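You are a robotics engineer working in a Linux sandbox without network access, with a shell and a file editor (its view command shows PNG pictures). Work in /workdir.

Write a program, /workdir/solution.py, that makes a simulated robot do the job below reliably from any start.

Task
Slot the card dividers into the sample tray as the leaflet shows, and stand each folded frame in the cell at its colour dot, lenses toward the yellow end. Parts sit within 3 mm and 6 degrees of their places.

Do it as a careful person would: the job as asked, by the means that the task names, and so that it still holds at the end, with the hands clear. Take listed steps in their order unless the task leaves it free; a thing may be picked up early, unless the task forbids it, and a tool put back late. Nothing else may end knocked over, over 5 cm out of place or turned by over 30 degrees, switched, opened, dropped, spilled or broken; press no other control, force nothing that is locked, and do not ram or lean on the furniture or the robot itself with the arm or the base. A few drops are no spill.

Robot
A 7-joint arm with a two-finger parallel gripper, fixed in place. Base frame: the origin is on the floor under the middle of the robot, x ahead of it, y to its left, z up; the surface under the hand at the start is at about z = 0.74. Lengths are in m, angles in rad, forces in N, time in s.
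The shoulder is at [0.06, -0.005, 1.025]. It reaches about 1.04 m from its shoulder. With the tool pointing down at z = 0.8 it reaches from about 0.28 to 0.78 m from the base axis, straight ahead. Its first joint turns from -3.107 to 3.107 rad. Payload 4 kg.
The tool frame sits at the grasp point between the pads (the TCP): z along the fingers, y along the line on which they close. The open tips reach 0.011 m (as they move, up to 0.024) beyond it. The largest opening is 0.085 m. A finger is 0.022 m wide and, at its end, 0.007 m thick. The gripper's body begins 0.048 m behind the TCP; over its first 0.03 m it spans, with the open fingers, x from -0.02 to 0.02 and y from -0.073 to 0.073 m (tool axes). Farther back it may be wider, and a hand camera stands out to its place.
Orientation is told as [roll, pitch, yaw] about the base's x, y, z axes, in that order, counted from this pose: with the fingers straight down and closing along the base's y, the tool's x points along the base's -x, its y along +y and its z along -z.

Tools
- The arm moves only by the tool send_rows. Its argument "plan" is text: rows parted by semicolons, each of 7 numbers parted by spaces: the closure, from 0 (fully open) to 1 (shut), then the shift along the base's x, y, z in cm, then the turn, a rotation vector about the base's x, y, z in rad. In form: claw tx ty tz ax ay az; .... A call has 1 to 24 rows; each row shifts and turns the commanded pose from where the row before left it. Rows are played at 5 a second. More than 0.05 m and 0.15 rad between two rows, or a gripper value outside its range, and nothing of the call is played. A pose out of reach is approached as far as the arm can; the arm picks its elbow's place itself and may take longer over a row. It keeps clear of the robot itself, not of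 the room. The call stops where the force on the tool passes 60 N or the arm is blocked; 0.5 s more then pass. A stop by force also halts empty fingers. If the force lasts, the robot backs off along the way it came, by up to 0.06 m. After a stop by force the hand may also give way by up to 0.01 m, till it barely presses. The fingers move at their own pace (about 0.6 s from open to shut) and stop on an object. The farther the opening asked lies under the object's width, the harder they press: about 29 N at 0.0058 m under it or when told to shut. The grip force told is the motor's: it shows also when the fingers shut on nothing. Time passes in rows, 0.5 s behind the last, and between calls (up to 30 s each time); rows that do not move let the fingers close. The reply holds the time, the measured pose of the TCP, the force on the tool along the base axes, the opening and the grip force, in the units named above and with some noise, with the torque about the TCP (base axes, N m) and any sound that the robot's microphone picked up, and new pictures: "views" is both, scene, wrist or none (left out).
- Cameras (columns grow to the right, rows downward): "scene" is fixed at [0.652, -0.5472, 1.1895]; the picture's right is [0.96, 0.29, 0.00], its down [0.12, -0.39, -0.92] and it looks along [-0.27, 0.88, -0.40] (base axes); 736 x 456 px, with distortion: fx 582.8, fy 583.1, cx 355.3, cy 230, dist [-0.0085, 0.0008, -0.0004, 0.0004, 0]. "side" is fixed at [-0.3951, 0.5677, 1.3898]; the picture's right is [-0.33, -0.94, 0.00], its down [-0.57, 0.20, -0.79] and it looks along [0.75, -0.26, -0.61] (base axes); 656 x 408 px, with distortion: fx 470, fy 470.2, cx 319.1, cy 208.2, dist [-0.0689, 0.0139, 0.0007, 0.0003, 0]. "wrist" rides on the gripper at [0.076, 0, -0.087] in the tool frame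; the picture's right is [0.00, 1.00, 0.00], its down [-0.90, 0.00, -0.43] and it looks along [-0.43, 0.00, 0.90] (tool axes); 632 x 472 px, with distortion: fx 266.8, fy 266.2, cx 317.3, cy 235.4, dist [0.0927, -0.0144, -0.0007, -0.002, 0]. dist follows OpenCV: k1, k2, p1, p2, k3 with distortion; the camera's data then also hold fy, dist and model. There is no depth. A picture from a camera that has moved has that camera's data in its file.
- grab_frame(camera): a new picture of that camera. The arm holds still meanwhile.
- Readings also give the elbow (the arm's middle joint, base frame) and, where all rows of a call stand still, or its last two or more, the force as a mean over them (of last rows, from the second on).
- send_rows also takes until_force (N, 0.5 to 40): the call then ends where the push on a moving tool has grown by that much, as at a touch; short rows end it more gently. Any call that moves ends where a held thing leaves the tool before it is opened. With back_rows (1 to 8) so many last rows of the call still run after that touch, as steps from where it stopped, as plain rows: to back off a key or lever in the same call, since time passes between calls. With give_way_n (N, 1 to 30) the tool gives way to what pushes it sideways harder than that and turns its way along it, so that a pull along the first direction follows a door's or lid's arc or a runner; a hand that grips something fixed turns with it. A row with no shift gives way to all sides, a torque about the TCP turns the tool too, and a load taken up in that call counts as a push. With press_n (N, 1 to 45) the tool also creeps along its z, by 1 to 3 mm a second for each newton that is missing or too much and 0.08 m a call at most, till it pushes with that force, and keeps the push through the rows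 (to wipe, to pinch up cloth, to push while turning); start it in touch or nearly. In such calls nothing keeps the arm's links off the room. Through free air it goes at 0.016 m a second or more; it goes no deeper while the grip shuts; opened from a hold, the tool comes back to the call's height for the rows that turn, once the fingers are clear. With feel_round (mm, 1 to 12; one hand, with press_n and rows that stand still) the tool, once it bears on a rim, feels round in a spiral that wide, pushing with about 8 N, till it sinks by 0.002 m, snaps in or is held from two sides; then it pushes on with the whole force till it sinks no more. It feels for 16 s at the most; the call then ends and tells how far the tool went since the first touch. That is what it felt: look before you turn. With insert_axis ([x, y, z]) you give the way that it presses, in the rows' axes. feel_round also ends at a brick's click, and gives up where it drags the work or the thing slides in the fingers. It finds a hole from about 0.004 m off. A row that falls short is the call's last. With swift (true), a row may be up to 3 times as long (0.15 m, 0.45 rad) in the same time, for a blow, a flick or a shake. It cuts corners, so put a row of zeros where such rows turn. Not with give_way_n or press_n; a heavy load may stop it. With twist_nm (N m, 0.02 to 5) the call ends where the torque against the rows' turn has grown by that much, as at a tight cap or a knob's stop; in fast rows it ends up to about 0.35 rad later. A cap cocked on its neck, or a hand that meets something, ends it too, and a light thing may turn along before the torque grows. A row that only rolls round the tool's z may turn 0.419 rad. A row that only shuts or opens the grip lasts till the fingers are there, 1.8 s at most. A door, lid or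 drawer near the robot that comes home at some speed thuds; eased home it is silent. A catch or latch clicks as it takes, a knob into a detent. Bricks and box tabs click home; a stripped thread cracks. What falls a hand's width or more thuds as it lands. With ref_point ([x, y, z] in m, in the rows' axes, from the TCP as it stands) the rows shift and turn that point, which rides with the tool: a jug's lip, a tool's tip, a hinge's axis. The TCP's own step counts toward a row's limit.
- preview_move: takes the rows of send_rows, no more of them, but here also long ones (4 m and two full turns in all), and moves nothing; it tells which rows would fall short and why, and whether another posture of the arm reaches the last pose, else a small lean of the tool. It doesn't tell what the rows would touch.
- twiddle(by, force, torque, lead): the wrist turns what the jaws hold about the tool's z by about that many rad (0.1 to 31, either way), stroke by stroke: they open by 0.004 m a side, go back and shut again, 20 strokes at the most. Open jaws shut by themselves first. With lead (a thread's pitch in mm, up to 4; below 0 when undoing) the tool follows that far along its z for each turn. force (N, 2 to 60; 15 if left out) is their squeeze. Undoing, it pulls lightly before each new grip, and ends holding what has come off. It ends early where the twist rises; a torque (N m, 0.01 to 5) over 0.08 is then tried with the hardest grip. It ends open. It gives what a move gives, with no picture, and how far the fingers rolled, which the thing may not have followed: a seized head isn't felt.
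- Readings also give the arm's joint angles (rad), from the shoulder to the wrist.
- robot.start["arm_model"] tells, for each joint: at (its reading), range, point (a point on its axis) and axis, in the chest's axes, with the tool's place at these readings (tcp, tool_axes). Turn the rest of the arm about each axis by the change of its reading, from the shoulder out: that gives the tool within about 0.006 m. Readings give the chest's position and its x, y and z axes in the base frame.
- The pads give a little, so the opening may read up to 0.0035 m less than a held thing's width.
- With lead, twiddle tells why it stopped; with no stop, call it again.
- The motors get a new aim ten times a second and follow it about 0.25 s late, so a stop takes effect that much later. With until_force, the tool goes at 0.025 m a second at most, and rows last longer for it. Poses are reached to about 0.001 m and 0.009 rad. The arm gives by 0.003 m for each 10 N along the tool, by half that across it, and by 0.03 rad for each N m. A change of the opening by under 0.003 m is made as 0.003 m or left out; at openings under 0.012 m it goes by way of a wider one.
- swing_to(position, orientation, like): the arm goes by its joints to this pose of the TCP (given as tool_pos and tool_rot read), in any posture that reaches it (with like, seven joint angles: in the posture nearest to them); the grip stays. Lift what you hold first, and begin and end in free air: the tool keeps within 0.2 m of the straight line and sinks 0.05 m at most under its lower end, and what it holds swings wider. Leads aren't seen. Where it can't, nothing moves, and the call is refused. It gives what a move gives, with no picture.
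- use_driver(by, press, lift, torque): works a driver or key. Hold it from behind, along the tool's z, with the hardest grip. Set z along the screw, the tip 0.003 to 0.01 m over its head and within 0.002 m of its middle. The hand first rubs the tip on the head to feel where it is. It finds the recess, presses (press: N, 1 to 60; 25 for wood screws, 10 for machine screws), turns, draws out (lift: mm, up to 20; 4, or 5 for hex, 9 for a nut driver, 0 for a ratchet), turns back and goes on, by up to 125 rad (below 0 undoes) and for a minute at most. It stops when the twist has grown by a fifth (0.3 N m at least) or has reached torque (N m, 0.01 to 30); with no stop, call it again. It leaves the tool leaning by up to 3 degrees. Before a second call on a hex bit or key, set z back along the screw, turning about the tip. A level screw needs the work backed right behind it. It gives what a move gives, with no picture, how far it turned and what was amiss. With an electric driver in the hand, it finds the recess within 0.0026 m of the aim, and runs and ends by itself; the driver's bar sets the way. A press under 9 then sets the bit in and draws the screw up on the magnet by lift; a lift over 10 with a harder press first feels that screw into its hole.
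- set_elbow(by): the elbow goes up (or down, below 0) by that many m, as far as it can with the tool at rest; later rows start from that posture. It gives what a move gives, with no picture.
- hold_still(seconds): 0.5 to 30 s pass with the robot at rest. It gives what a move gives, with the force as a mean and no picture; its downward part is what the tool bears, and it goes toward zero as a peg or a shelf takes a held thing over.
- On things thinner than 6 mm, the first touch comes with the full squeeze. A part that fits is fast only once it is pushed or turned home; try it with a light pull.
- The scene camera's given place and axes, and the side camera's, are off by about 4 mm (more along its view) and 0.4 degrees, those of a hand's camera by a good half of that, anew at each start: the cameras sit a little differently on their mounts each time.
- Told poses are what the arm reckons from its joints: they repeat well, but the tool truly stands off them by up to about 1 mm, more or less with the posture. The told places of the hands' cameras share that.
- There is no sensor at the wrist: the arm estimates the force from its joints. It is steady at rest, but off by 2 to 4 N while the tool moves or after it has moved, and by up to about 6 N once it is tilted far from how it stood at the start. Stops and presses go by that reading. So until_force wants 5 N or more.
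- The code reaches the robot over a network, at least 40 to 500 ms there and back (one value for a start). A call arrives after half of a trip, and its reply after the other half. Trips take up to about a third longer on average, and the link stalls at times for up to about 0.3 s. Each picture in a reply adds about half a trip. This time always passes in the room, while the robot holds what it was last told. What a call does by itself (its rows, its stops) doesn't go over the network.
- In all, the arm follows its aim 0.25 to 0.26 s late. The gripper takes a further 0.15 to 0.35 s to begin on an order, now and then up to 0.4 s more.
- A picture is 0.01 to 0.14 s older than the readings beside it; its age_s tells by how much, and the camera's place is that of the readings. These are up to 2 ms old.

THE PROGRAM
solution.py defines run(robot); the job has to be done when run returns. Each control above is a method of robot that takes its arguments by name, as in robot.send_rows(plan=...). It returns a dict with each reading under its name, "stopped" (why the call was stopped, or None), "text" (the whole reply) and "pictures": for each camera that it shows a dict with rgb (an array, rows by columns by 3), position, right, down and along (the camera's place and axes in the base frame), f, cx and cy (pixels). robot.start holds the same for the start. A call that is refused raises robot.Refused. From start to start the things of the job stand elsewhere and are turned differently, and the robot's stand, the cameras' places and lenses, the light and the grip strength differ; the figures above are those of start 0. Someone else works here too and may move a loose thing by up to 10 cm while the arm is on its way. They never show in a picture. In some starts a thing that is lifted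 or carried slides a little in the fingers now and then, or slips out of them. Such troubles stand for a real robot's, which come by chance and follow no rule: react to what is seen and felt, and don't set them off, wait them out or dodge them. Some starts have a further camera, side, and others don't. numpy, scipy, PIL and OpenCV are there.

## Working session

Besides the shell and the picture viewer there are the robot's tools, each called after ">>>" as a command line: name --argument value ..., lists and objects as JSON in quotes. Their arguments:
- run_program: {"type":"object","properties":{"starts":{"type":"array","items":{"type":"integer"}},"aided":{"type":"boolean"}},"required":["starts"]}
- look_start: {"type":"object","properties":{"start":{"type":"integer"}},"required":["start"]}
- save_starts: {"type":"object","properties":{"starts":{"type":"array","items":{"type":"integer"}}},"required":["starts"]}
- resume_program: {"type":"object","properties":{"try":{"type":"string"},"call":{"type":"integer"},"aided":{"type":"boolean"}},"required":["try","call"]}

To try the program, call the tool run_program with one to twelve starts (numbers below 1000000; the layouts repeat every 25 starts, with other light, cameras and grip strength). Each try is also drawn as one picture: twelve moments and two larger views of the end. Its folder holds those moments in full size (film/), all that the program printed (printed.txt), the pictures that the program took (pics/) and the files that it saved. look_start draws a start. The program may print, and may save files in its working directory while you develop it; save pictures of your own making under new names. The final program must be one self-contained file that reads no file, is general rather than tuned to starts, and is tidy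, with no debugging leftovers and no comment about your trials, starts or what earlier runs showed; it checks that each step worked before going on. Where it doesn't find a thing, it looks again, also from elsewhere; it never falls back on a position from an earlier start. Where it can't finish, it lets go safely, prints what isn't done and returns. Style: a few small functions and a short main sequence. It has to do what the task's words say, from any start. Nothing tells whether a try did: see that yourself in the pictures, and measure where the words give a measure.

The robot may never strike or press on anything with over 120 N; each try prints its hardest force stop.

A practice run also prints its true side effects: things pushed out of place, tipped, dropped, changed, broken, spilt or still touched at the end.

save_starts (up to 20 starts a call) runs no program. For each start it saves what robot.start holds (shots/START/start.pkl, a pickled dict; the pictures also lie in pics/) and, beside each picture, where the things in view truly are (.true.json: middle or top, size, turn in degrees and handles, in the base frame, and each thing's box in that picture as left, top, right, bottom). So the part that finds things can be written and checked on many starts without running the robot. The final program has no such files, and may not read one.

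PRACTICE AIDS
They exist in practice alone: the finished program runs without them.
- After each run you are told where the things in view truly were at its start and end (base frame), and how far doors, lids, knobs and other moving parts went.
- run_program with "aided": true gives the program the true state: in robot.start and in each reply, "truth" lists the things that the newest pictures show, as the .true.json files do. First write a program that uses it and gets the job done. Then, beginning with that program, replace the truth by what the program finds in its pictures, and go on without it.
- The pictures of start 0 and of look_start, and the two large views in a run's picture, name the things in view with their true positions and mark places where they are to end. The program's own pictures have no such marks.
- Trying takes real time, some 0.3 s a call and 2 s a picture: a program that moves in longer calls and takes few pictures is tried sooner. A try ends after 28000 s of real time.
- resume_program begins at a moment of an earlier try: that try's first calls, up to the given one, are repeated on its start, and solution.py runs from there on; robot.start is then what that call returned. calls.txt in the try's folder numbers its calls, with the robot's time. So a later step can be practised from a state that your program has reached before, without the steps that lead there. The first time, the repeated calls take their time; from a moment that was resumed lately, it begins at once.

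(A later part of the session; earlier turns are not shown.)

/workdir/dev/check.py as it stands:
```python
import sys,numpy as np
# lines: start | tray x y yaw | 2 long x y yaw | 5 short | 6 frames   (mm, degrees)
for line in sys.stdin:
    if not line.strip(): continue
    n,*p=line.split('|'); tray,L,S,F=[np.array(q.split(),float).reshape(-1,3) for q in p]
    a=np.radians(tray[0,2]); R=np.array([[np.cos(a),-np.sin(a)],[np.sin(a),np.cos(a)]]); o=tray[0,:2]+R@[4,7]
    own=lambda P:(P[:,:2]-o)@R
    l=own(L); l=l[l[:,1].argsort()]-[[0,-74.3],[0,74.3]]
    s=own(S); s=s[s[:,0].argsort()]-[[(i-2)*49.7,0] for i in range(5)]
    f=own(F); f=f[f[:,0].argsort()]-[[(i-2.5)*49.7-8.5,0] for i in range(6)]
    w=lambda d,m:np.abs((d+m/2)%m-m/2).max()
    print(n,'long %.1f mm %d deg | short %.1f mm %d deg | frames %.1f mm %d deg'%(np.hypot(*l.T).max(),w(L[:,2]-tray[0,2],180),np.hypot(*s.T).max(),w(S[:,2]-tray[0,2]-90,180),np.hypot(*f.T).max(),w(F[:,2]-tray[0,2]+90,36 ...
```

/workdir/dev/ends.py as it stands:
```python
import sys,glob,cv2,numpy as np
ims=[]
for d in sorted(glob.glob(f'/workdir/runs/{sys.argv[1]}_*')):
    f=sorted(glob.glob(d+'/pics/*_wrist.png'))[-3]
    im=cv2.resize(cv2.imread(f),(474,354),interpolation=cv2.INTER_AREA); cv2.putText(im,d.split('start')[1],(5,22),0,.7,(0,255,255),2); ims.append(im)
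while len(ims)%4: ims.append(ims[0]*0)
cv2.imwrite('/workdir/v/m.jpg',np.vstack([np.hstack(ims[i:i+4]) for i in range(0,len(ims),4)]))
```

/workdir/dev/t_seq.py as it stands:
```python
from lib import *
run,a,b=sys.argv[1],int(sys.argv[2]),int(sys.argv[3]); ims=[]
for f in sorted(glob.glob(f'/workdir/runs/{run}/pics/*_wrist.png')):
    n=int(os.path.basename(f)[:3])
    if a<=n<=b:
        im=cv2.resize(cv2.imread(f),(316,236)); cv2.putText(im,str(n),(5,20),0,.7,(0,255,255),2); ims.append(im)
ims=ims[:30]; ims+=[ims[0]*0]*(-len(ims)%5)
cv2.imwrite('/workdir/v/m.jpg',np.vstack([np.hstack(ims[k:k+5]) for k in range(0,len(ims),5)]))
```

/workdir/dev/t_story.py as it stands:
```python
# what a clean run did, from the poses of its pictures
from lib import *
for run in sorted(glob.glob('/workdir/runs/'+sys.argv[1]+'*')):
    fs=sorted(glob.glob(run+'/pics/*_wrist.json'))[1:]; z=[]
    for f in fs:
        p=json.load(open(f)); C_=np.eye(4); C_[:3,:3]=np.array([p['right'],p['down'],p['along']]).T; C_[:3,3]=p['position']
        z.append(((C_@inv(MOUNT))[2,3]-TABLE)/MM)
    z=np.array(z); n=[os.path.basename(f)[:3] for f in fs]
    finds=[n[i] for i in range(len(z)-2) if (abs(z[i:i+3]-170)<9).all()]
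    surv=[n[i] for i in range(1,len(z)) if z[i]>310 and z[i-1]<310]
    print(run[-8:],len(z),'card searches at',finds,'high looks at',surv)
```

>>> run_program --starts '[352,353,354,355,356,357,358,359,360,361,369,373]'

```text
start 352: the program ran to its end; ended at 669 s after 345 calls; force stops 0; side effects: none; picture: runs/080_start352/film.png
truly, at the start (base frame, m): sample tray middle [0.563, 0.392, 0.75], turned -43.0 degrees; long card divider middle [0.399, 0.269, 0.758], turned -50.0 degrees; long card divider middle [0.428, 0.293, 0.758], turned -50.0 degrees; short card divider middle [0.288, 0.643, 0.758], turned 41.0 degrees; short card divider middle [0.312, 0.616, 0.758], turned 41.0 degrees; short card divider middle [0.336, 0.588, 0.758], turned 41.0 degrees; short card divider middle [0.359, 0.561, 0.758], turned 41.0 degrees; short card divider middle [0.383, 0.534, 0.758], turned 41.0 degrees; sample frame middle [0.791, 0.233, 0.761], turned -151.0 degrees; sample frame middle [0.622, 0.152, 0.761], turned -135.0 degrees; sample frame middle [0.876, 0.085, 0.761], turned 61.0 degrees; sample frame middle [0.73, 0.019, 0.761], turned 171.0 degrees; sample frame middle [0.747, 0.289, 0.761], turned 62.0 degrees; sample frame middle [0.66, 0.089, 0.761], turned -129.0 degrees; steel test ball middle [0.216, 0.496, 0.752], turned -61.0 degrees; odds tin middle [0.216, 0.496, 0.749], turned -61.0 degrees
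truly, at the end (base frame, m): sample tray middle [0.563, 0.392, 0.75], turned -43.0 degrees; long card divider middle [0.621, 0.448, 0.758], turned -43.0 degrees; long card divider middle [0.52, 0.34, 0.758], turned -43.0 degrees; short card divider middle [0.642, 0.327, 0.758], turned 47.0 degrees; short card divider middle [0.606, 0.36, 0.758], turned 47.0 degrees; short card divider middle [0.57, 0.394, 0.758], turned 47.0 degrees; short card divider middle [0.534, 0.428, 0.758], turned 47.0 degrees; short card divider middle [0.498, 0.462, 0.758], turned 47.0 degrees; sample frame middle [0.474, 0.484, 0.765], turned -132.0 degrees; sample frame middle [0.511, 0.451, 0.765], turned -133.0 degrees; sample frame middle [0.546, 0.417, 0.765], turned -133.0 degrees; sample frame middle [0.582, 0.383, 0.765], turned -133.0 degrees; sample frame middle [0.618, 0.348, 0.765], turned -133.0 degrees; sample frame middle [0.654, 0.315, 0.765], turned -133.0 degrees; left temple middle [0.631, 0.34, 0.77], turned to 8.0 degrees (shut 8.0, open 90.0); right temple middle [0.619, 0.342, 0.77], turned to 0.0 degrees (shut 0.0, open 90.0)
truly, parts that move: left temple turns from 8 (shut) to 90 (open) degrees: 8 at the start, 8 to 8 on the way, 8 at the end; right temple turns from 0 (shut) to 90 (open) degrees: 0 at the start, 0 to 0.1 on the way, 0 at the end; right temple turns from 0 (shut) to 90 (open) degrees: 0 at the start, 0 to 0 on the way, 0 at the end; right temple turns from 0 (shut) to 90 (open) degrees: 0 at the start, 0 to 0 on the way, 0 at the end

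start 353: the program ran to its end; ended at 545 s after 323 calls; force stops 0; side effects: none; picture: runs/080_start353/film.png
truly, at the start (base frame, m): sample tray middle [0.49, 0.379, 0.75], turned -59.0 degrees; long card divider middle [0.338, 0.23, 0.758], turned -43.0 degrees; long card divider middle [0.364, 0.257, 0.758], turned -43.0 degrees; short card divider middle [0.23, 0.65, 0.758], turned 13.0 degrees; short card divider middle [0.239, 0.615, 0.758], turned 13.0 degrees; short card divider middle [0.247, 0.58, 0.758], turned 13.0 degrees; short card divider middle [0.255, 0.545, 0.758], turned 13.0 degrees; short card divider middle [0.264, 0.51, 0.758], turned 13.0 degrees; sample frame middle [0.756, 0.172, 0.761], turned 41.0 degrees; sample frame middle [0.557, 0.075, 0.761], turned 50.0 degrees; sample frame middle [0.806, 0.067, 0.761], turned -29.0 degrees; sample frame middle [0.693, 0.003, 0.761], turned -151.0 degrees; sample frame middle [0.712, 0.294, 0.761], turned 35.0 degrees; sample frame middle [0.626, 0.029, 0.761], turned -144.0 degrees; left temple middle [0.544, 0.082, 0.766], turned to 8.0 degrees (shut 8.0, open 90.0); right temple middle [0.556, 0.081, 0.766], turned to 0.0 degrees (shut 0.0, open 90.0)
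truly, at the end (base frame, m): sample tray middle [0.492, 0.376, 0.75], turned -59.0 degrees; long card divider middle [0.562, 0.415, 0.758], turned -59.0 degrees; long card divider middle [0.435, 0.338, 0.758], turned -59.0 degrees; short card divider middle [0.549, 0.292, 0.758], turned 31.0 degrees; short card divider middle [0.524, 0.334, 0.758], turned 31.0 degrees; short card divider middle [0.499, 0.377, 0.758], turned 31.0 degrees; short card divider middle [0.473, 0.419, 0.758], turned 31.0 degrees; short card divider middle [0.448, 0.461, 0.758], turned 31.0 degrees; sample frame middle [0.432, 0.49, 0.765], turned -149.0 degrees; sample frame middle [0.457, 0.448, 0.765], turned -149.0 degrees; sample frame middle [0.482, 0.403, 0.765], turned -149.0 degrees; sample frame middle [0.508, 0.362, 0.765], turned -149.0 degrees; sample frame middle [0.533, 0.319, 0.765], turned -149.0 degrees; sample frame middle [0.558, 0.276, 0.765], turned -149.0 degrees; left temple middle [0.544, 0.308, 0.77], turned to 8.0 degrees (shut 8.0, open 90.0); right temple middle [0.558, 0.27, 0.77], turned to 0.0 degrees (shut 0.0, open 90.0)
truly, parts that move: left temple turns from 8 (shut) to 90 (open) degrees: 8 at the start, 8 to 8 on the way, 8 at the end; right temple turns from 0 (shut) to 90 (open) degrees: 0 at the start, 0 to 0 on the way, 0 at the end

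start 354: the program ran to its end; ended at 646 s after 348 calls; force stops 0; side effects: none; picture: runs/080_start354/film.png
truly, at the start (base frame, m): sample tray middle [0.415, 0.36, 0.75], turned -46.0 degrees; long card divider middle [0.273, 0.181, 0.758], turned -41.0 degrees; long card divider middle [0.298, 0.21, 0.758], turned -41.0 degrees; short card divider middle [0.172, 0.628, 0.758], turned 66.0 degrees; short card divider middle [0.205, 0.613, 0.758], turned 66.0 degrees; short card divider middle [0.238, 0.599, 0.758], turned 66.0 degrees; short card divider middle [0.271, 0.584, 0.758], turned 66.0 degrees; short card divider middle [0.303, 0.569, 0.758], turned 66.0 degrees; sample frame middle [0.655, 0.162, 0.761], turned -140.0 degrees; sample frame middle [0.483, 0.083, 0.761], turned -120.0 degrees; sample frame middle [0.773, 0.132, 0.761], turned -170.0 degrees; sample frame middle [0.723, -0.032, 0.761], turned -123.0 degrees; sample frame middle [0.613, 0.214, 0.761], turned -137.0 degrees; sample frame middle [0.552, -0.031, 0.761], turned -151.0 degrees; right temple middle [0.485, 0.077, 0.766], turned to 0.0 degrees (shut 0.0, open 90.0); left temple middle [0.497, 0.078, 0.766], turned to 8.0 degrees (shut 8.0, open 90.0)
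truly, at the end (base frame, m): sample tray middle [0.416, 0.358, 0.75], turned -46.0 degrees; long card divider middle [0.477, 0.412, 0.758], turned -46.0 degrees; long card divider middle [0.369, 0.309, 0.758], turned -46.0 degrees; short card divider middle [0.491, 0.288, 0.758], turned 44.0 degrees; short card divider middle [0.457, 0.324, 0.758], turned 44.0 degrees; short card divider middle [0.423, 0.36, 0.758], turned 44.0 degrees; short card divider middle [0.389, 0.397, 0.758], turned 44.0 degrees; short card divider middle [0.355, 0.432, 0.758], turned 44.0 degrees; sample frame middle [0.333, 0.456, 0.765], turned -136.0 degrees; sample frame middle [0.367, 0.42, 0.765], turned -136.0 degrees; sample frame middle [0.401, 0.384, 0.765], turned -136.0 degrees; sample frame middle [0.436, 0.347, 0.765], turned -136.0 degrees; sample frame middle [0.47, 0.312, 0.765], turned -136.0 degrees; sample frame middle [0.504, 0.276, 0.765], turned -136.0 degrees; left temple middle [0.482, 0.303, 0.77], turned to 8.0 degrees (shut 8.0, open 90.0); right temple middle [0.504, 0.27, 0.77], turned to 0.0 degrees (shut 0.0, open 90.0)
truly, parts that move: right temple turns from 0 (shut) to 90 (open) degrees: 0 at the start, 0 to 0 on the way, 0 at the end; left temple turns from 8 (shut) to 90 (open) degrees: 8 at the start, 8 to 8 on the way, 8 at the end; right temple turns from 0 (shut) to 90 (open) degrees: 0 at the start, 0 to 0 on the way, 0 at the end; right temple turns from 0 (shut) to 90 (open) degrees: 0 at the start, 0 to 0 on the way, 0 at the end

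start 355: the program ran to its end; ended at 611 s after 380 calls; force stops 0; side effects: none; picture: runs/080_start355/film.png
truly, at the start (base frame, m): sample tray middle [0.377, 0.348, 0.75], turned -43.0 degrees; long card divider middle [0.283, 0.193, 0.758], turned -42.0 degrees; long card divider middle [0.309, 0.221, 0.758], turned -42.0 degrees; short card divider middle [0.167, 0.656, 0.758], turned 12.0 degrees; short card divider middle [0.175, 0.62, 0.758], turned 12.0 degrees; short card divider middle [0.183, 0.585, 0.758], turned 12.0 degrees; short card divider middle [0.19, 0.55, 0.758], turned 12.0 degrees; short card divider middle [0.198, 0.515, 0.758], turned 12.0 degrees; sample frame middle [0.713, 0.354, 0.761], turned 44.0 degrees; sample frame middle [0.469, 0.089, 0.761], turned -130.0 degrees; sample frame middle [0.765, 0.052, 0.761], turned -126.0 degrees; sample frame middle [0.65, 0.138, 0.761], turned 120.0 degrees; sample frame middle [0.563, 0.218, 0.761], turned 47.0 degrees; sample frame middle [0.527, 0.036, 0.761], turned -121.0 degrees; steel test ball middle [0.084, 0.418, 0.752], turned -56.0 degrees; odds tin middle [0.084, 0.418, 0.749], turned -56.0 degrees
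truly, at the end (base frame, m): sample tray middle [0.38, 0.347, 0.75], turned -43.0 degrees; long card divider middle [0.437, 0.403, 0.758], turned -43.0 degrees; long card divider middle [0.336, 0.295, 0.758], turned -43.0 degrees; short card divider middle [0.314, 0.417, 0.758], turned 47.0 degrees; short card divider middle [0.35, 0.383, 0.758], turned 47.0 degrees; short card divider middle [0.387, 0.35, 0.758], turned 47.0 degrees; short card divider middle [0.423, 0.316, 0.758], turned 47.0 degrees; short card divider middle [0.459, 0.282, 0.758], turned 47.0 degrees; sample frame middle [0.292, 0.439, 0.765], turned -133.0 degrees; sample frame middle [0.328, 0.406, 0.765], turned -133.0 degrees; sample frame middle [0.364, 0.371, 0.765], turned -132.0 degrees; sample frame middle [0.4, 0.338, 0.765], turned -132.0 degrees; sample frame middle [0.435, 0.304, 0.765], turned -133.0 degrees; sample frame middle [0.472, 0.269, 0.765], turned -133.0 degrees; left temple middle [0.448, 0.296, 0.77], turned to 8.0 degrees (shut 8.0, open 90.0); right temple middle [0.473, 0.263, 0.77], turned to 0.0 degrees (shut 0.0, open 90.0)
truly, parts that move: right temple turns from 0 (shut) to 90 (open) degrees: 0 at the start, 0 to 0 on the way, 0 at the end; left temple turns from 8 (shut) to 90 (open) degrees: 8 at the start, 8 to 8 on the way, 8 at the end

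start 356: the program ran to its end; ended at 547 s after 357 calls; force stops 0; side effects: none; picture: runs/080_start356/film.png
truly, at the start (base frame, m): sample tray middle [0.447, 0.312, 0.75], turned -43.0 degrees; long card divider middle [0.278, 0.175, 0.758], turned -40.0 degrees; long card divider middle [0.302, 0.204, 0.758], turned -40.0 degrees; short card divider middle [0.176, 0.561, 0.758], turned 54.0 degrees; short card divider middle [0.205, 0.54, 0.758], turned 54.0 degrees; short card divider middle [0.234, 0.519, 0.758], turned 54.0 degrees; short card divider middle [0.264, 0.498, 0.758], turned 54.0 degrees; short card divider middle [0.293, 0.477, 0.758], turned 54.0 degrees; sample frame middle [0.619, 0.082, 0.761], turned -133.0 degrees; sample frame middle [0.517, 0.104, 0.761], turned 37.0 degrees; sample frame middle [0.915, 0.129, 0.761], turned -33.0 degrees; sample frame middle [0.71, -0.033, 0.761], turned -113.0 degrees; sample frame middle [0.677, 0.228, 0.761], turned 24.0 degrees; sample frame middle [0.671, 0.032, 0.761], turned 39.0 degrees; left temple middle [0.505, 0.114, 0.766], turned to 8.0 degrees (shut 8.0, open 90.0); right temple middle [0.517, 0.11, 0.766], turned to 0.0 degrees (shut 0.0, open 90.0)
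truly, at the end (base frame, m): sample tray middle [0.45, 0.31, 0.75], turned -43.0 degrees; long card divider middle [0.507, 0.367, 0.758], turned -43.0 degrees; long card divider middle [0.406, 0.258, 0.758], turned -43.0 degrees; short card divider middle [0.384, 0.38, 0.758], turned 47.0 degrees; short card divider middle [0.42, 0.346, 0.758], turned 47.0 degrees; short card divider middle [0.456, 0.312, 0.758], turned 47.0 degrees; short card divider middle [0.492, 0.279, 0.758], turned 47.0 degrees; short card divider middle [0.528, 0.245, 0.758], turned 47.0 degrees; sample frame middle [0.361, 0.402, 0.765], turned -133.0 degrees; sample frame middle [0.396, 0.369, 0.765], turned -132.0 degrees; sample frame middle [0.432, 0.335, 0.765], turned -133.0 degrees; sample frame middle [0.47, 0.301, 0.765], turned -133.0 degrees; sample frame middle [0.506, 0.268, 0.765], turned -132.0 degrees; sample frame middle [0.543, 0.233, 0.765], turned -133.0 degrees; left temple middle [0.519, 0.26, 0.77], turned to 8.0 degrees (shut 8.0, open 90.0); right temple middle [0.544, 0.227, 0.77], turned to 0.0 degrees (shut 0.0, open 90.0)
truly, parts that move: left temple turns from 8 (shut) to 90 (open) degrees: 8 at the start, 8 to 8 on the way, 8 at the end; right temple turns from 0 (shut) to 90 (open) degrees: 0 at the start, 0 to 0 on the way, 0 at the end; right temple turns from 0 (shut) to 90 (open) degrees: 0 at the start, 0 to 0 on the way, 0 at the end; right temple turns from 0 (shut) to 90 (open) degrees: 0 at the start, 0 to 0 on the way, 0 at the end; left temple turns from 8 (shut) to 90 (open) degrees: 8 at the start, 8 to 8 on the way, 8 at the end; left temple turns from 8 (shut) to 90 (open) degrees: 8 at the start, 8 to 8 on the way, 8 at the end

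start 357: the program ran to its end; ended at 529 s after 305 calls; force stops 0; side effects: none; picture: runs/080_start357/film.png
truly, at the start (base frame, m): sample tray middle [0.416, 0.391, 0.75], turned -65.0 degrees; long card divider middle [0.26, 0.203, 0.758], turned -38.0 degrees; long card divider middle [0.284, 0.233, 0.758], turned -38.0 degrees; short card divider middle [0.194, 0.705, 0.758], turned 38.0 degrees; short card divider middle [0.216, 0.676, 0.758], turned 38.0 degrees; short card divider middle [0.238, 0.648, 0.758], turned 38.0 degrees; short card divider middle [0.26, 0.619, 0.758], turned 38.0 degrees; short card divider middle [0.282, 0.591, 0.758], turned 38.0 degrees; sample frame middle [0.731, 0.243, 0.761], turned -162.0 degrees; sample frame middle [0.434, 0.092, 0.761], turned -130.0 degrees; sample frame middle [0.81, 0.202, 0.761], turned -126.0 degrees; sample frame middle [0.61, 0.002, 0.761], turned -116.0 degrees; sample frame middle [0.543, 0.206, 0.761], turned 42.0 degrees; sample frame middle [0.501, 0.041, 0.761], turned -150.0 degrees; left temple middle [0.448, 0.085, 0.766], turned to 8.0 degrees (shut 8.0, open 90.0); right temple middle [0.436, 0.086, 0.766], turned to 0.0 degrees (shut 0.0, open 90.0)
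truly, at the end (base frame, m): sample tray middle [0.416, 0.39, 0.75], turned -65.0 degrees; long card divider middle [0.491, 0.421, 0.758], turned -65.0 degrees; long card divider middle [0.356, 0.359, 0.758], turned -65.0 degrees; short card divider middle [0.382, 0.48, 0.758], turned 25.0 degrees; short card divider middle [0.402, 0.435, 0.758], turned 25.0 degrees; short card divider middle [0.423, 0.39, 0.758], turned 25.0 degrees; short card divider middle [0.444, 0.345, 0.758], turned 25.0 degrees; short card divider middle [0.465, 0.3, 0.758], turned 25.0 degrees; sample frame middle [0.37, 0.51, 0.765], turned -155.0 degrees; sample frame middle [0.39, 0.465, 0.765], turned -155.0 degrees; sample frame middle [0.41, 0.419, 0.765], turned -155.0 degrees; sample frame middle [0.43, 0.374, 0.765], turned -155.0 degrees; sample frame middle [0.451, 0.329, 0.765], turned -154.0 degrees; sample frame middle [0.471, 0.284, 0.765], turned -155.0 degrees; left temple middle [0.48, 0.272, 0.77], turned to 8.0 degrees (shut 8.0, open 90.0); right temple middle [0.47, 0.278, 0.77], turned to 0.0 degrees (shut 0.0, open 90.0)
truly, parts that move: left temple turns from 8 (shut) to 90 (open) degrees: 8 at the start, 8 to 8 on the way, 8 at the end; right temple turns from 0 (shut) to 90 (open) degrees: 0 at the start, 0 to 0 on the way, 0 at the end; right temple turns from 0 (shut) to 90 (open) degrees: 0 at the start, 0 to 0 on the way, 0 at the end; right temple turns from 0 (shut) to 90 (open) degrees: 0 at the start, 0 to 0 on the way, 0 at the end

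start 358: the program ran to its end; ended at 618 s after 344 calls; force stops 0; side effects: none; picture: runs/080_start358/film.png
truly, at the start (base frame, m): sample tray middle [0.534, 0.312, 0.75], turned -44.0 degrees; long card divider middle [0.38, 0.175, 0.758], turned -41.0 degrees; long card divider middle [0.404, 0.204, 0.758], turned -41.0 degrees; short card divider middle [0.287, 0.585, 0.758], turned 38.0 degrees; short card divider middle [0.309, 0.557, 0.758], turned 38.0 degrees; short card divider middle [0.331, 0.528, 0.758], turned 38.0 degrees; short card divider middle [0.353, 0.5, 0.758], turned 38.0 degrees; short card divider middle [0.375, 0.472, 0.758], turned 38.0 degrees; sample frame middle [0.83, 0.153, 0.761], turned -145.0 degrees; sample frame middle [0.589, 0.085, 0.761], turned 48.0 degrees; sample frame middle [0.88, 0.06, 0.761], turned -12.0 degrees; sample frame middle [0.778, -0.12, 0.761], turned 38.0 degrees; sample frame middle [0.713, 0.18, 0.761], turned -111.0 degrees; sample frame middle [0.705, -0.001, 0.761], turned -179.0 degrees; long divider holder middle [0.392, 0.19, 0.746], turned -41.0 degrees; left temple middle [0.576, 0.092, 0.766], turned to 8.0 degrees (shut 8.0, open 90.0)
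truly, at the end (base frame, m): sample tray middle [0.536, 0.311, 0.75], turned -45.0 degrees; long card divider middle [0.595, 0.366, 0.758], turned -45.0 degrees; long card divider middle [0.491, 0.26, 0.758], turned -45.0 degrees; short card divider middle [0.613, 0.243, 0.758], turned 45.0 degrees; short card divider middle [0.578, 0.278, 0.758], turned 45.0 degrees; short card divider middle [0.543, 0.313, 0.758], turned 45.0 degrees; short card divider middle [0.508, 0.348, 0.758], turned 45.0 degrees; short card divider middle [0.473, 0.383, 0.758], turned 45.0 degrees; sample frame middle [0.45, 0.406, 0.765], turned -134.0 degrees; sample frame middle [0.485, 0.371, 0.765], turned -135.0 degrees; sample frame middle [0.521, 0.337, 0.765], turned -134.0 degrees; sample frame middle [0.556, 0.3, 0.765], turned -135.0 degrees; sample frame middle [0.591, 0.267, 0.765], turned -135.0 degrees; sample frame middle [0.626, 0.231, 0.765], turned -134.0 degrees; left temple middle [0.604, 0.258, 0.77], turned to 8.0 degrees (shut 8.0, open 90.0); right temple middle [0.592, 0.26, 0.77], turned to 0.0 degrees (shut 0.0, open 90.0)
truly, parts that move: left temple turns from 8 (shut) to 90 (open) degrees: 8 at the start, 8 to 8 on the way, 8 at the end; right temple turns from 0 (shut) to 90 (open) degrees: 0 at the start, 0 to 0 on the way, 0 at the end

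start 359: the program ran to its end; ended at 578 s after 337 calls; force stops 0; side effects: none; picture: runs/080_start359/film.png
truly, at the start (base frame, m): sample tray middle [0.38, 0.388, 0.75], turned -42.0 degrees; long card divider middle [0.24, 0.207, 0.758], turned -47.0 degrees; long card divider middle [0.268, 0.233, 0.758], turned -47.0 degrees; short card divider middle [0.111, 0.666, 0.758], turned 54.0 degrees; short card divider middle [0.14, 0.645, 0.758], turned 54.0 degrees; short card divider middle [0.169, 0.624, 0.758], turned 54.0 degrees; short card divider middle [0.199, 0.603, 0.758], turned 54.0 degrees; short card divider middle [0.228, 0.582, 0.758], turned 54.0 degrees; sample frame middle [0.633, 0.186, 0.761], turned 88.0 degrees; sample frame middle [0.45, 0.114, 0.761], turned -139.0 degrees; sample frame middle [0.724, 0.131, 0.761], turned -120.0 degrees; sample frame middle [0.591, -0.065, 0.761], turned 11.0 degrees; sample frame middle [0.573, 0.258, 0.761], turned -135.0 degrees; sample frame middle [0.511, 0.053, 0.761], turned 57.0 degrees; steel test ball middle [0.094, 0.425, 0.752], turned -48.0 degrees; odds tin middle [0.094, 0.425, 0.749], turned -48.0 degrees
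truly, at the end (base frame, m): sample tray middle [0.383, 0.386, 0.75], turned -42.0 degrees; long card divider middle [0.439, 0.443, 0.758], turned 138.0 degrees; long card divider middle [0.339, 0.333, 0.758], turned 138.0 degrees; short card divider middle [0.316, 0.455, 0.758], turned 48.0 degrees; short card divider middle [0.353, 0.421, 0.758], turned 48.0 degrees; short card divider middle [0.389, 0.388, 0.758], turned 48.0 degrees; short card divider middle [0.426, 0.355, 0.758], turned 48.0 degrees; short card divider middle [0.462, 0.322, 0.758], turned 48.0 degrees; sample frame middle [0.294, 0.478, 0.765], turned -132.0 degrees; sample frame middle [0.33, 0.443, 0.765], turned -132.0 degrees; sample frame middle [0.366, 0.41, 0.765], turned -132.0 degrees; sample frame middle [0.403, 0.376, 0.765], turned -132.0 degrees; sample frame middle [0.439, 0.344, 0.765], turned -132.0 degrees; sample frame middle [0.476, 0.309, 0.765], turned -132.0 degrees; left temple middle [0.452, 0.336, 0.77], turned to 8.0 degrees (shut 8.0, open 90.0); right temple middle [0.44, 0.337, 0.77], turned to 0.0 degrees (shut 0.0, open 90.0)
truly, parts that move: right temple turns from 0 (shut) to 90 (open) degrees: 0 at the start, 0 to 0 on the way, 0 at the end; left temple turns from 8 (shut) to 90 (open) degrees: 8 at the start, 8 to 8 on the way, 8 at the end

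start 360: the program ran to its end; ended at 592 s after 368 calls; force stops 0; side effects: none; picture: runs/080_start360/film.png
truly, at the start (base frame, m): sample tray middle [0.556, -0.029, 0.75], turned -88.0 degrees; long card divider middle [0.345, -0.019, 0.758], turned -103.0 degrees; long card divider middle [0.382, -0.028, 0.758], turned -103.0 degrees; short card divider middle [0.638, 0.326, 0.758], turned -19.0 degrees; short card divider middle [0.627, 0.292, 0.758], turned -19.0 degrees; short card divider middle [0.615, 0.258, 0.758], turned -19.0 degrees; short card divider middle [0.603, 0.224, 0.758], turned -19.0 degrees; short card divider middle [0.592, 0.19, 0.758], turned -19.0 degrees; sample frame middle [0.655, -0.35, 0.761], turned 174.0 degrees; sample frame middle [0.378, -0.268, 0.761], turned -151.0 degrees; sample frame middle [0.731, -0.471, 0.761], turned -119.0 degrees; sample frame middle [0.506, -0.495, 0.761], turned 76.0 degrees; sample frame middle [0.684, -0.272, 0.761], turned -164.0 degrees; sample frame middle [0.479, -0.37, 0.761], turned -163.0 degrees; long divider holder middle [0.364, -0.024, 0.746], turned -103.0 degrees; steel test ball middle [0.365, 0.233, 0.752], turned -96.0 degrees
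truly, at the end (base frame, m): sample tray middle [0.556, -0.032, 0.75], turned -88.0 degrees; long card divider middle [0.488, -0.037, 0.758], turned 92.0 degrees; long card divider middle [0.636, -0.033, 0.758], turned 92.0 degrees; short card divider middle [0.559, 0.064, 0.758], turned 2.0 degrees; short card divider middle [0.561, 0.014, 0.758], turned 2.0 degrees; short card divider middle [0.562, -0.035, 0.758], turned 2.0 degrees; short card divider middle [0.563, -0.084, 0.758], turned 2.0 degrees; short card divider middle [0.565, -0.134, 0.758], turned 2.0 degrees; sample frame middle [0.559, 0.096, 0.765], turned -178.0 degrees; sample frame middle [0.561, 0.047, 0.765], turned -178.0 degrees; sample frame middle [0.562, -0.003, 0.765], turned -178.0 degrees; sample frame middle [0.564, -0.053, 0.765], turned -177.0 degrees; sample frame middle [0.564, -0.103, 0.765], turned -178.0 degrees; sample frame middle [0.566, -0.151, 0.765], turned -178.0 degrees; left temple middle [0.568, -0.117, 0.77], turned to 8.0 degrees (shut 8.0, open 90.0); right temple middle [0.562, -0.157, 0.77], turned to 0.0 degrees (shut 0.0, open 90.0)
truly, parts that move: right temple turns from 0 (shut) to 90 (open) degrees: 0 at the start, 0 to 0 on the way, 0 at the end; left temple turns from 8 (shut) to 90 (open) degrees: 8 at the start, 8 to 8 on the way, 8 at the end

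start 361: the program ran to its end; ended at 564 s after 344 calls; force stops 0; side effects: none; picture: runs/080_start361/film.png
truly, at the start (base frame, m): sample tray middle [0.444, 0.421, 0.75], turned -51.0 degrees; long card divider middle [0.301, 0.25, 0.758], turned -45.0 degrees; long card divider middle [0.328, 0.277, 0.758], turned -45.0 degrees; short card divider middle [0.158, 0.634, 0.758], turned 45.0 degrees; short card divider middle [0.184, 0.608, 0.758], turned 45.0 degrees; short card divider middle [0.209, 0.582, 0.758], turned 45.0 degrees; short card divider middle [0.234, 0.557, 0.758], turned 45.0 degrees; short card divider middle [0.26, 0.531, 0.758], turned 45.0 degrees; sample frame middle [0.704, 0.251, 0.761], turned 66.0 degrees; sample frame middle [0.52, 0.159, 0.761], turned -115.0 degrees; sample frame middle [0.899, 0.156, 0.761], turned 177.0 degrees; sample frame middle [0.691, -0.001, 0.761], turned -154.0 degrees; sample frame middle [0.613, 0.287, 0.761], turned 51.0 degrees; sample frame middle [0.622, 0.03, 0.761], turned 59.0 degrees; right temple middle [0.523, 0.153, 0.766], turned to 0.0 degrees (shut 0.0, open 90.0); left temple middle [0.535, 0.155, 0.766], turned to 8.0 degrees (shut 8.0, open 90.0)
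truly, at the end (base frame, m): sample tray middle [0.447, 0.418, 0.75], turned -51.0 degrees; long card divider middle [0.395, 0.374, 0.758], turned 129.0 degrees; long card divider middle [0.512, 0.466, 0.758], turned 129.0 degrees; short card divider middle [0.392, 0.497, 0.758], turned 39.0 degrees; short card divider middle [0.423, 0.458, 0.758], turned 39.0 degrees; short card divider middle [0.453, 0.42, 0.758], turned 39.0 degrees; short card divider middle [0.484, 0.381, 0.758], turned 38.0 degrees; short card divider middle [0.515, 0.342, 0.758], turned 39.0 degrees; sample frame middle [0.373, 0.523, 0.765], turned -141.0 degrees; sample frame middle [0.403, 0.484, 0.765], turned -141.0 degrees; sample frame middle [0.433, 0.444, 0.765], turned -141.0 degrees; sample frame middle [0.465, 0.405, 0.765], turned -141.0 degrees; sample frame middle [0.496, 0.368, 0.765], turned -141.0 degrees; sample frame middle [0.526, 0.328, 0.765], turned -142.0 degrees; left temple middle [0.508, 0.358, 0.77], turned to 8.0 degrees (shut 8.0, open 90.0); right temple middle [0.526, 0.322, 0.77], turned to 0.0 degrees (shut 0.0, open 90.0)
truly, parts that move: right temple turns from 0 (shut) to 90 (open) degrees: 0 at the start, 0 to 0.1 on the way, 0 at the end; left temple turns from 8 (shut) to 90 (open) degrees: 8 at the start, 8 to 8 on the way, 8 at the end

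start 369: the program ran to its end; ended at 683 s after 407 calls; force stops 0; side effects: none; picture: runs/080_start369/film.png
truly, at the start (base frame, m): sample tray middle [0.587, 0.464, 0.75], turned -54.0 degrees; long card divider middle [0.433, 0.307, 0.758], turned -38.0 degrees; long card divider middle [0.457, 0.337, 0.758], turned -38.0 degrees; short card divider middle [0.255, 0.672, 0.758], turned 43.0 degrees; short card divider middle [0.28, 0.646, 0.758], turned 43.0 degrees; short card divider middle [0.304, 0.62, 0.758], turned 43.0 degrees; short card divider middle [0.329, 0.593, 0.758], turned 43.0 degrees; short card divider middle [0.354, 0.567, 0.758], turned 43.0 degrees; sample frame middle [0.744, 0.315, 0.761], turned -122.0 degrees; sample frame middle [0.629, 0.189, 0.761], turned 46.0 degrees; sample frame middle [0.892, 0.14, 0.761], turned -24.0 degrees; sample frame middle [0.746, -0.006, 0.761], turned -35.0 degrees; sample frame middle [0.779, 0.247, 0.761], turned 36.0 degrees; sample frame middle [0.68, 0.128, 0.761], turned 67.0 degrees; left temple middle [0.665, 0.131, 0.766], turned to 8.0 degrees (shut 8.0, open 90.0); right temple middle [0.677, 0.133, 0.766], turned to 0.0 degrees (shut 0.0, open 90.0)
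truly, at the end (base frame, m): sample tray middle [0.589, 0.462, 0.75], turned -54.0 degrees; long card divider middle [0.536, 0.419, 0.758], turned -55.0 degrees; long card divider middle [0.657, 0.506, 0.758], turned -54.0 degrees; short card divider middle [0.654, 0.382, 0.758], turned 36.0 degrees; short card divider middle [0.625, 0.422, 0.758], turned 35.0 degrees; short card divider middle [0.596, 0.463, 0.758], turned 36.0 degrees; short card divider middle [0.568, 0.503, 0.758], turned 36.0 degrees; short card divider middle [0.539, 0.543, 0.758], turned 35.0 degrees; sample frame middle [0.52, 0.57, 0.765], turned -144.0 degrees; sample frame middle [0.55, 0.53, 0.765], turned -144.0 degrees; sample frame middle [0.577, 0.489, 0.765], turned -144.0 degrees; sample frame middle [0.607, 0.449, 0.765], turned -145.0 degrees; sample frame middle [0.635, 0.409, 0.765], turned -145.0 degrees; sample frame middle [0.664, 0.369, 0.765], turned -144.0 degrees; left temple middle [0.646, 0.398, 0.77], turned to 8.0 degrees (shut 8.0, open 90.0); right temple middle [0.635, 0.402, 0.77], turned to 0.0 degrees (shut 0.0, open 90.0)
truly, parts that move: left temple turns from 8 (shut) to 90 (open) degrees: 8 at the start, 8 to 8 on the way, 8 at the end; right temple turns from 0 (shut) to 90 (open) degrees: 0 at the start, 0 to 0.3 on the way, 0 at the end; right temple turns from 0 (shut) to 90 (open) degrees: 0 at the start, 0 to 0 on the way, 0 at the end; right temple turns from 0 (shut) to 90 (open) degrees: 0 at the start, 0 to 0 on the way, 0 at the end; right temple turns from 0 (shut) to 90 (open) degrees: 0 at the start, 0 to 0 on the way, 0 at the end; right temple turns from 0 (shut) to 90 (open) degrees: 0 at the start, 0 to 0 on the way, 0 at the end

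start 373: the program ran to its end; ended at 582 s after 323 calls; force stops 0; side effects: none; picture: runs/080_start373/film.png
truly, at the start (base frame, m): sample tray middle [0.455, 0.503, 0.75], turned -36.0 degrees; long card divider middle [0.281, 0.345, 0.758], turned -45.0 degrees; long card divider middle [0.308, 0.371, 0.758], turned -45.0 degrees; short card divider middle [0.141, 0.719, 0.758], turned 59.0 degrees; short card divider middle [0.172, 0.701, 0.758], turned 59.0 degrees; short card divider middle [0.203, 0.683, 0.758], turned 59.0 degrees; short card divider middle [0.234, 0.664, 0.758], turned 59.0 degrees; short card divider middle [0.264, 0.646, 0.758], turned 59.0 degrees; sample frame middle [0.802, 0.332, 0.761], turned -18.0 degrees; sample frame middle [0.487, 0.198, 0.761], turned -139.0 degrees; sample frame middle [0.803, 0.192, 0.761], turned 35.0 degrees; sample frame middle [0.641, 0.071, 0.761], turned -84.0 degrees; sample frame middle [0.62, 0.328, 0.761], turned 61.0 degrees; sample frame middle [0.517, 0.144, 0.761], turned -141.0 degrees; right temple middle [0.518, 0.138, 0.766], turned to 0.0 degrees (shut 0.0, open 90.0); left temple middle [0.529, 0.135, 0.766], turned to 8.0 degrees (shut 8.0, open 90.0)
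truly, at the end (base frame, m): sample tray middle [0.457, 0.501, 0.75], turned -36.0 degrees; long card divider middle [0.42, 0.444, 0.758], turned 144.0 degrees; long card divider middle [0.507, 0.564, 0.758], turned 144.0 degrees; short card divider middle [0.544, 0.446, 0.758], turned 54.0 degrees; short card divider middle [0.504, 0.475, 0.758], turned 54.0 degrees; short card divider middle [0.464, 0.504, 0.758], turned 54.0 degrees; short card divider middle [0.424, 0.533, 0.758], turned 54.0 degrees; short card divider middle [0.384, 0.562, 0.758], turned 54.0 degrees; sample frame middle [0.357, 0.581, 0.765], turned -126.0 degrees; sample frame middle [0.398, 0.553, 0.765], turned -126.0 degrees; sample frame middle [0.438, 0.524, 0.765], turned -126.0 degrees; sample frame middle [0.478, 0.494, 0.765], turned -126.0 degrees; sample frame middle [0.517, 0.465, 0.765], turned -126.0 degrees; sample frame middle [0.558, 0.436, 0.765], turned -126.0 degrees; left temple middle [0.531, 0.459, 0.77], turned to 8.0 degrees (shut 8.0, open 90.0); right temple middle [0.56, 0.43, 0.77], turned to 0.0 degrees (shut 0.0, open 90.0)
truly, parts that move: right temple turns from 0 (shut) to 90 (open) degrees: 0 at the start, 0 to 0.2 on the way, 0 at the end; left temple turns from 8 (shut) to 90 (open) degrees: 8 at the start, 8 to 8 on the way, 8 at the end; left temple turns from 8 (shut) to 90 (open) degrees: 8 at the start, 8 to 8 on the way, 8 at the end; left temple turns from 8 (shut) to 90 (open) degrees: 8 at the start, 8 to 8 on the way, 8 at the end; left temple turns from 8 (shut) to 90 (open) degrees: 8 at the start, 8 to 8 on the way, 8 at the end
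```

```bash
cd /workdir/dev && md5sum ../solution.py ../runs/080_start373/solution.py && python3 check.py <<'EOF'
352|563 392 -43|621 448 -43 520 340 -43|642 327 47 606 360 47 570 394 47 534 428 47 498 462 47|474 484 -132 511 451 -133 546 417 -133 582 383 -133 618 348 -133 654 315 -133
353|492 376 -59|562 415 -59 435 338 -59|549 292 31 524 334 31 499 377 31 473 419 31 448 461 31|432 490 -149 457 448 -149 482 403 -149 508 362 -149 533 319 -149 558 276 -149
354|416 358 -46|477 412 -46 369 309 -46|491 288 44 457 324 44 423 360 44 389 397 44 355 432 44|333 456 -136 367 420 -136 401 384 -136 436 347 -136 470 312 -136 504 276 -136
355|380 347 -43|437 403 -43 336 295 -43|314 417 47 350 383 47 387 350 47 423 316 47 459 282 47|292 439 -133 328 406 -133 364 371 -132 400 338 -132 435 304 -133 472 269 -133
356|450 310 -43|507 367 -43 406 258 -43|384 380 47 420 346 47 456 312 47 492 279 47 528 245 47|361 402 -133 396 369 -132 432 335 -133 470 301 -133 506 268 -132 543 233 -133
357|416 390 -65|491 421 -65 356 359 -65|382 480 25 402 435 25 423 390 25 444 345 25 465 300 25|370 510 -155 390 465 -155 410 419 -155 430 374 -155 451 329 -154 471 284 -155
358|536 311 -45|595 366 -45 491 260 -45|613 243 45 578 278 45 543 313 45 508 348 45 473 383 45|450 406 -134 485 371 -135 521 337 -134 556 300 -135 591 267 -135 626 231 -134
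359|383 386 -42|439 443 138 339 333 138|316 455 48 353 421 48 389 388 48 426 355 48 462 322 48|294 478 -132 330 443 -132 366 410 -132 403 376 -132 439 344 -132 476 309 -132
360|556 -32 -88|488 -37 92 636 -33 92|559 64 2 561 14 2 562 -35 2 563 -84 2 565 -134 2|559 96 -178 561 47 -178 562 -3 -178 564 -53 -177 564 -103 -178 566 -151 -178
361|447 418 -51|395 374 129 512 466 129|392 497 39 423 458 39 453 420 39 484 381 38 515 342 39|373 523 -141 403 484 -141 433 444 -141 465 405 -141 496 368 -141 526 328 -142
369|589 462 -54|536 419 -55 657 506 -54|654 382 36 625 422 35 596 463 36 568 503 36 539 543 35|520 570 -144 550 530 -144 577 489 -144 607 449 -145 635 409 -145 664 369 -144
373|457 501 -36|420 444 144 507 564 144|544 446 54 504 475 54 464 504 54 424 533 54 384 562 54|357 581 -126 398 553 -126 438 524 -126 478 494 -126 517 465 -126 558 436 -126
EOF
cat ../runs/080_*/printed.txt; python3 t_story.py 080; python3 ends.py 080
```

```text
b0ebc9630fddf53aee921d60ed1f8c4a  ../solution.py
b0ebc9630fddf53aee921d60ed1f8c4a  ../runs/080_start373/solution.py
352 long 0.8 mm 0 deg | short 1.5 mm 0 deg | frames 1.7 mm 1 deg mean frame [ 0.1 -0.6]
353 long 1.8 mm 0 deg | short 2.5 mm 0 deg | frames 2.0 mm 0 deg mean frame [ 0.  -0.8]
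354 long 1.5 mm 0 deg | short 1.9 mm 0 deg | frames 1.5 mm 0 deg mean frame [0.6 0.2]
355 long 1.6 mm 0 deg | short 1.5 mm 0 deg | frames 1.7 mm 1 deg mean frame [ 0.7 -0.3]
356 long 1.4 mm 0 deg | short 2.4 mm 0 deg | frames 1.3 mm 1 deg mean frame [ 0.  -0.2]
357 long 1.3 mm 0 deg | short 1.3 mm 0 deg | frames 2.1 mm 1 deg mean frame [ 0.1 -0.2]
358 long 1.4 mm 0 deg | short 1.1 mm 0 deg | frames 1.7 mm 1 deg mean frame [ 0.6 -0. ]
359 long 2.0 mm 0 deg | short 2.5 mm 0 deg | frames 2.2 mm 0 deg mean frame [ 0.8 -0.4]
360 long 1.6 mm 0 deg | short 2.3 mm 0 deg | frames 1.9 mm 1 deg mean frame [ 0.6 -0.2]
361 long 2.7 mm 0 deg | short 2.5 mm 1 deg | frames 2.2 mm 1 deg mean frame [ 0.3 -0.6]
369 long 0.9 mm 1 deg | short 1.5 mm 1 deg | frames 1.8 mm 1 deg mean frame [ 0.4 -0.1]
373 long 1.1 mm 0 deg | short 0.8 mm 0 deg | frames 1.3 mm 0 deg mean frame [ 0.4 -0.3]
start352 81 card searches at [] high looks at []
start353 77 card searches at [] high looks at []
start354 78 card searches at [] high looks at []
start355 86 card searches at ['093'] high looks at []
start356 81 card searches at [] high looks at []
start357 77 card searches at [] high looks at []
start358 78 card searches at [] high looks at []
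start359 77 card searches at [] high looks at []
start360 80 card searches at [] high looks at []
start361 78 card searches at [] high looks at []
start369 92 card searches at ['108', '110', '113', '115'] high looks at []
start373 77 card searches at [] high looks at []
```

View /workdir/v/m.jpg

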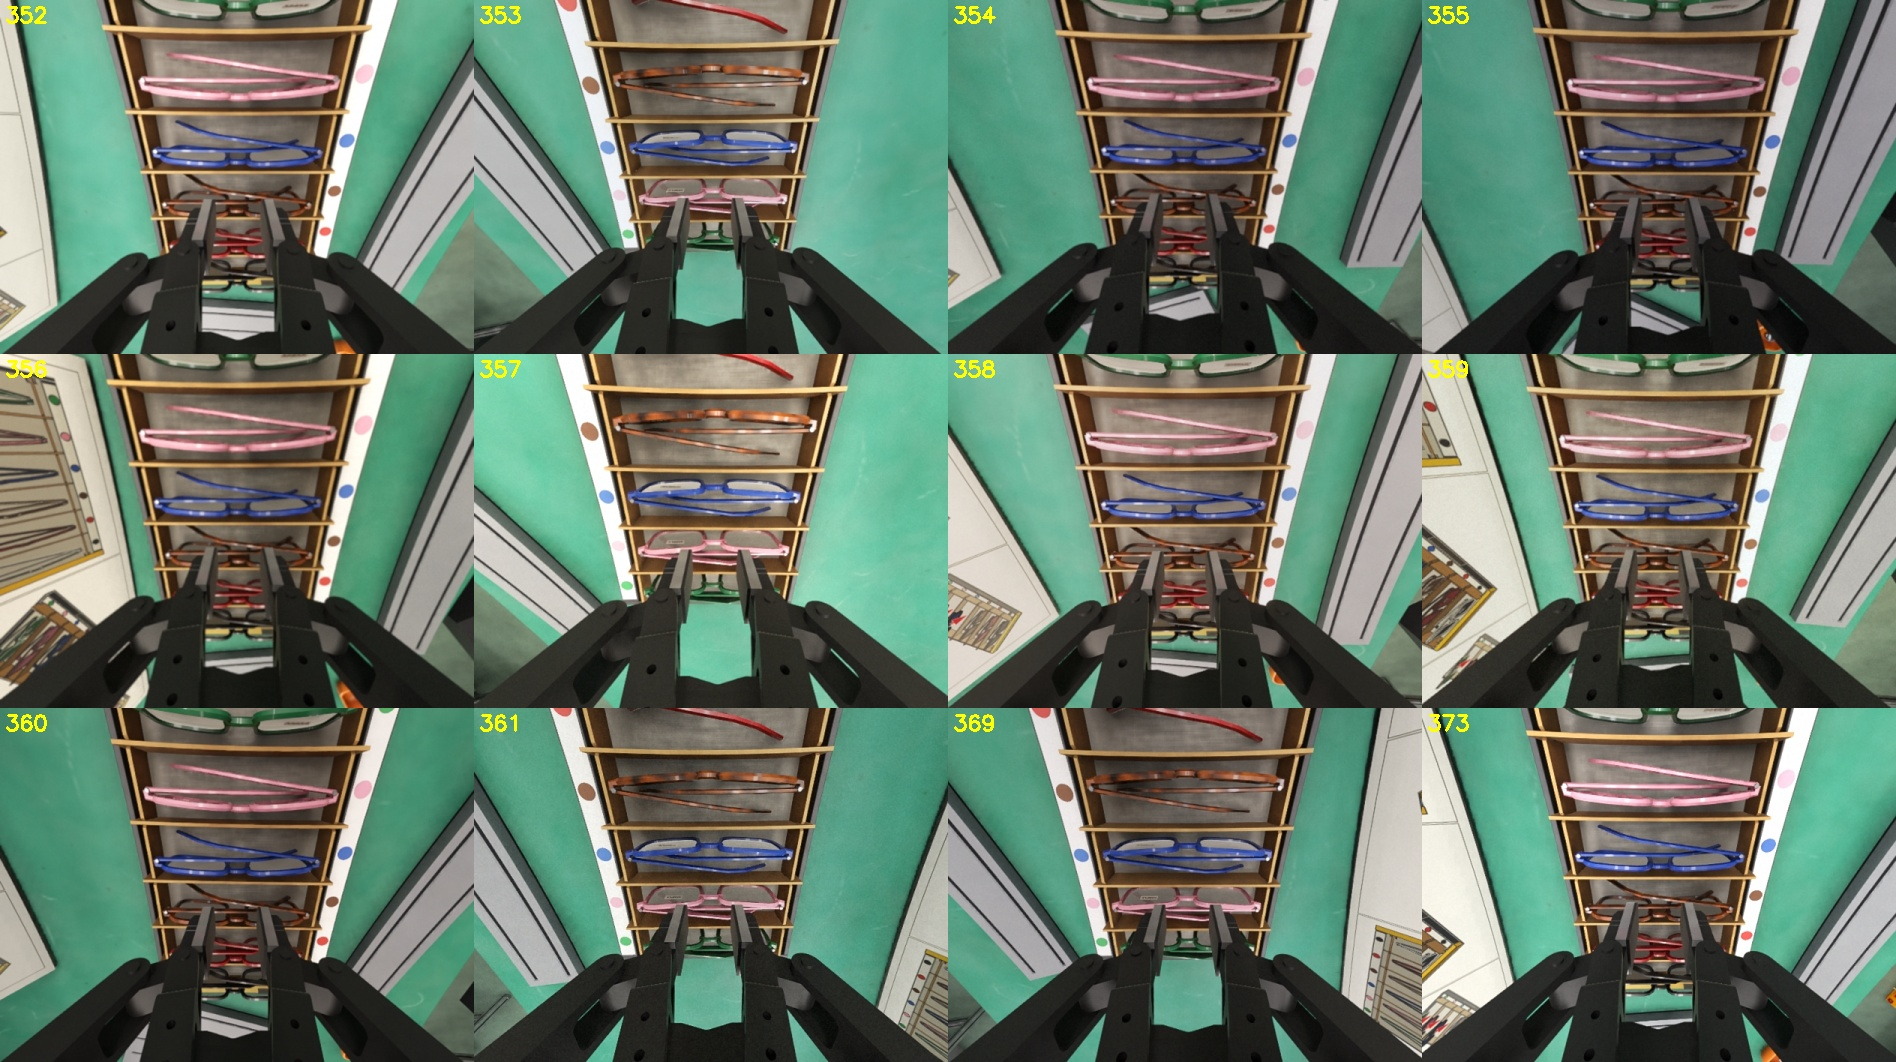

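```bash
cd /workdir/dev && python3 t_seq.py 080_start355 66 135 && cp ../v/m.jpg ../v/a.jpg && python3 t_seq.py 080_start369 85 175 && python3 -c "
import cv2,numpy as np
cv2.imwrite('/workdir/v/m.jpg',np.vstack([cv2.imread('/workdir/v/a.jpg'),np.full((12,1580,3),255,np.uint8),cv2.imread('/workdir/v/m.jpg')]))"; for s in 352 356 360; do ls ../runs/080_start$s/pics/*_wrist.png | sed 's/.*\///;s/_wrist.png//' | tr '\n' ' '; echo; done
```

```text
000 008 010 013 015 018 020 023 025 028 030 033 036 040 042 048 050 065 068 071 077 079 092 095 097 103 105 114 118 120 125 127 137 140 142 148 150 158 161 164 171 173 181 184 187 193 195 203 206 214 216 224 226 236 238 247 249 258 261 270 278 280 288 290 298 301 309 311 320 323 331 333 342 344 353 370 372 375 377 379 381 383 
000 006 009 011 013 016 018 020 023 026 028 031 034 038 040 046 048 065 069 071 076 079 091 095 097 102 104 112 116 118 125 127 137 140 143 148 150 159 162 165 170 172 185 188 191 196 198 205 207 215 218 226 230 238 242 249 252 260 263 271 280 282 291 294 304 306 314 317 326 329 338 340 349 353 361 379 381 383 386 388 390 392 
000 006 009 011 013 016 018 020 023 027 030 032 035 038 041 048 050 067 071 073 080 083 094 098 101 106 109 116 121 124 131 133 145 149 152 158 160 173 177 179 184 186 194 197 201 206 208 221 223 235 237 247 249 259 261 270 273 282 285 295 304 306 316 318 326 329 337 340 350 352 364 368 378 380 388 392 394 397 399 401 403 
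```

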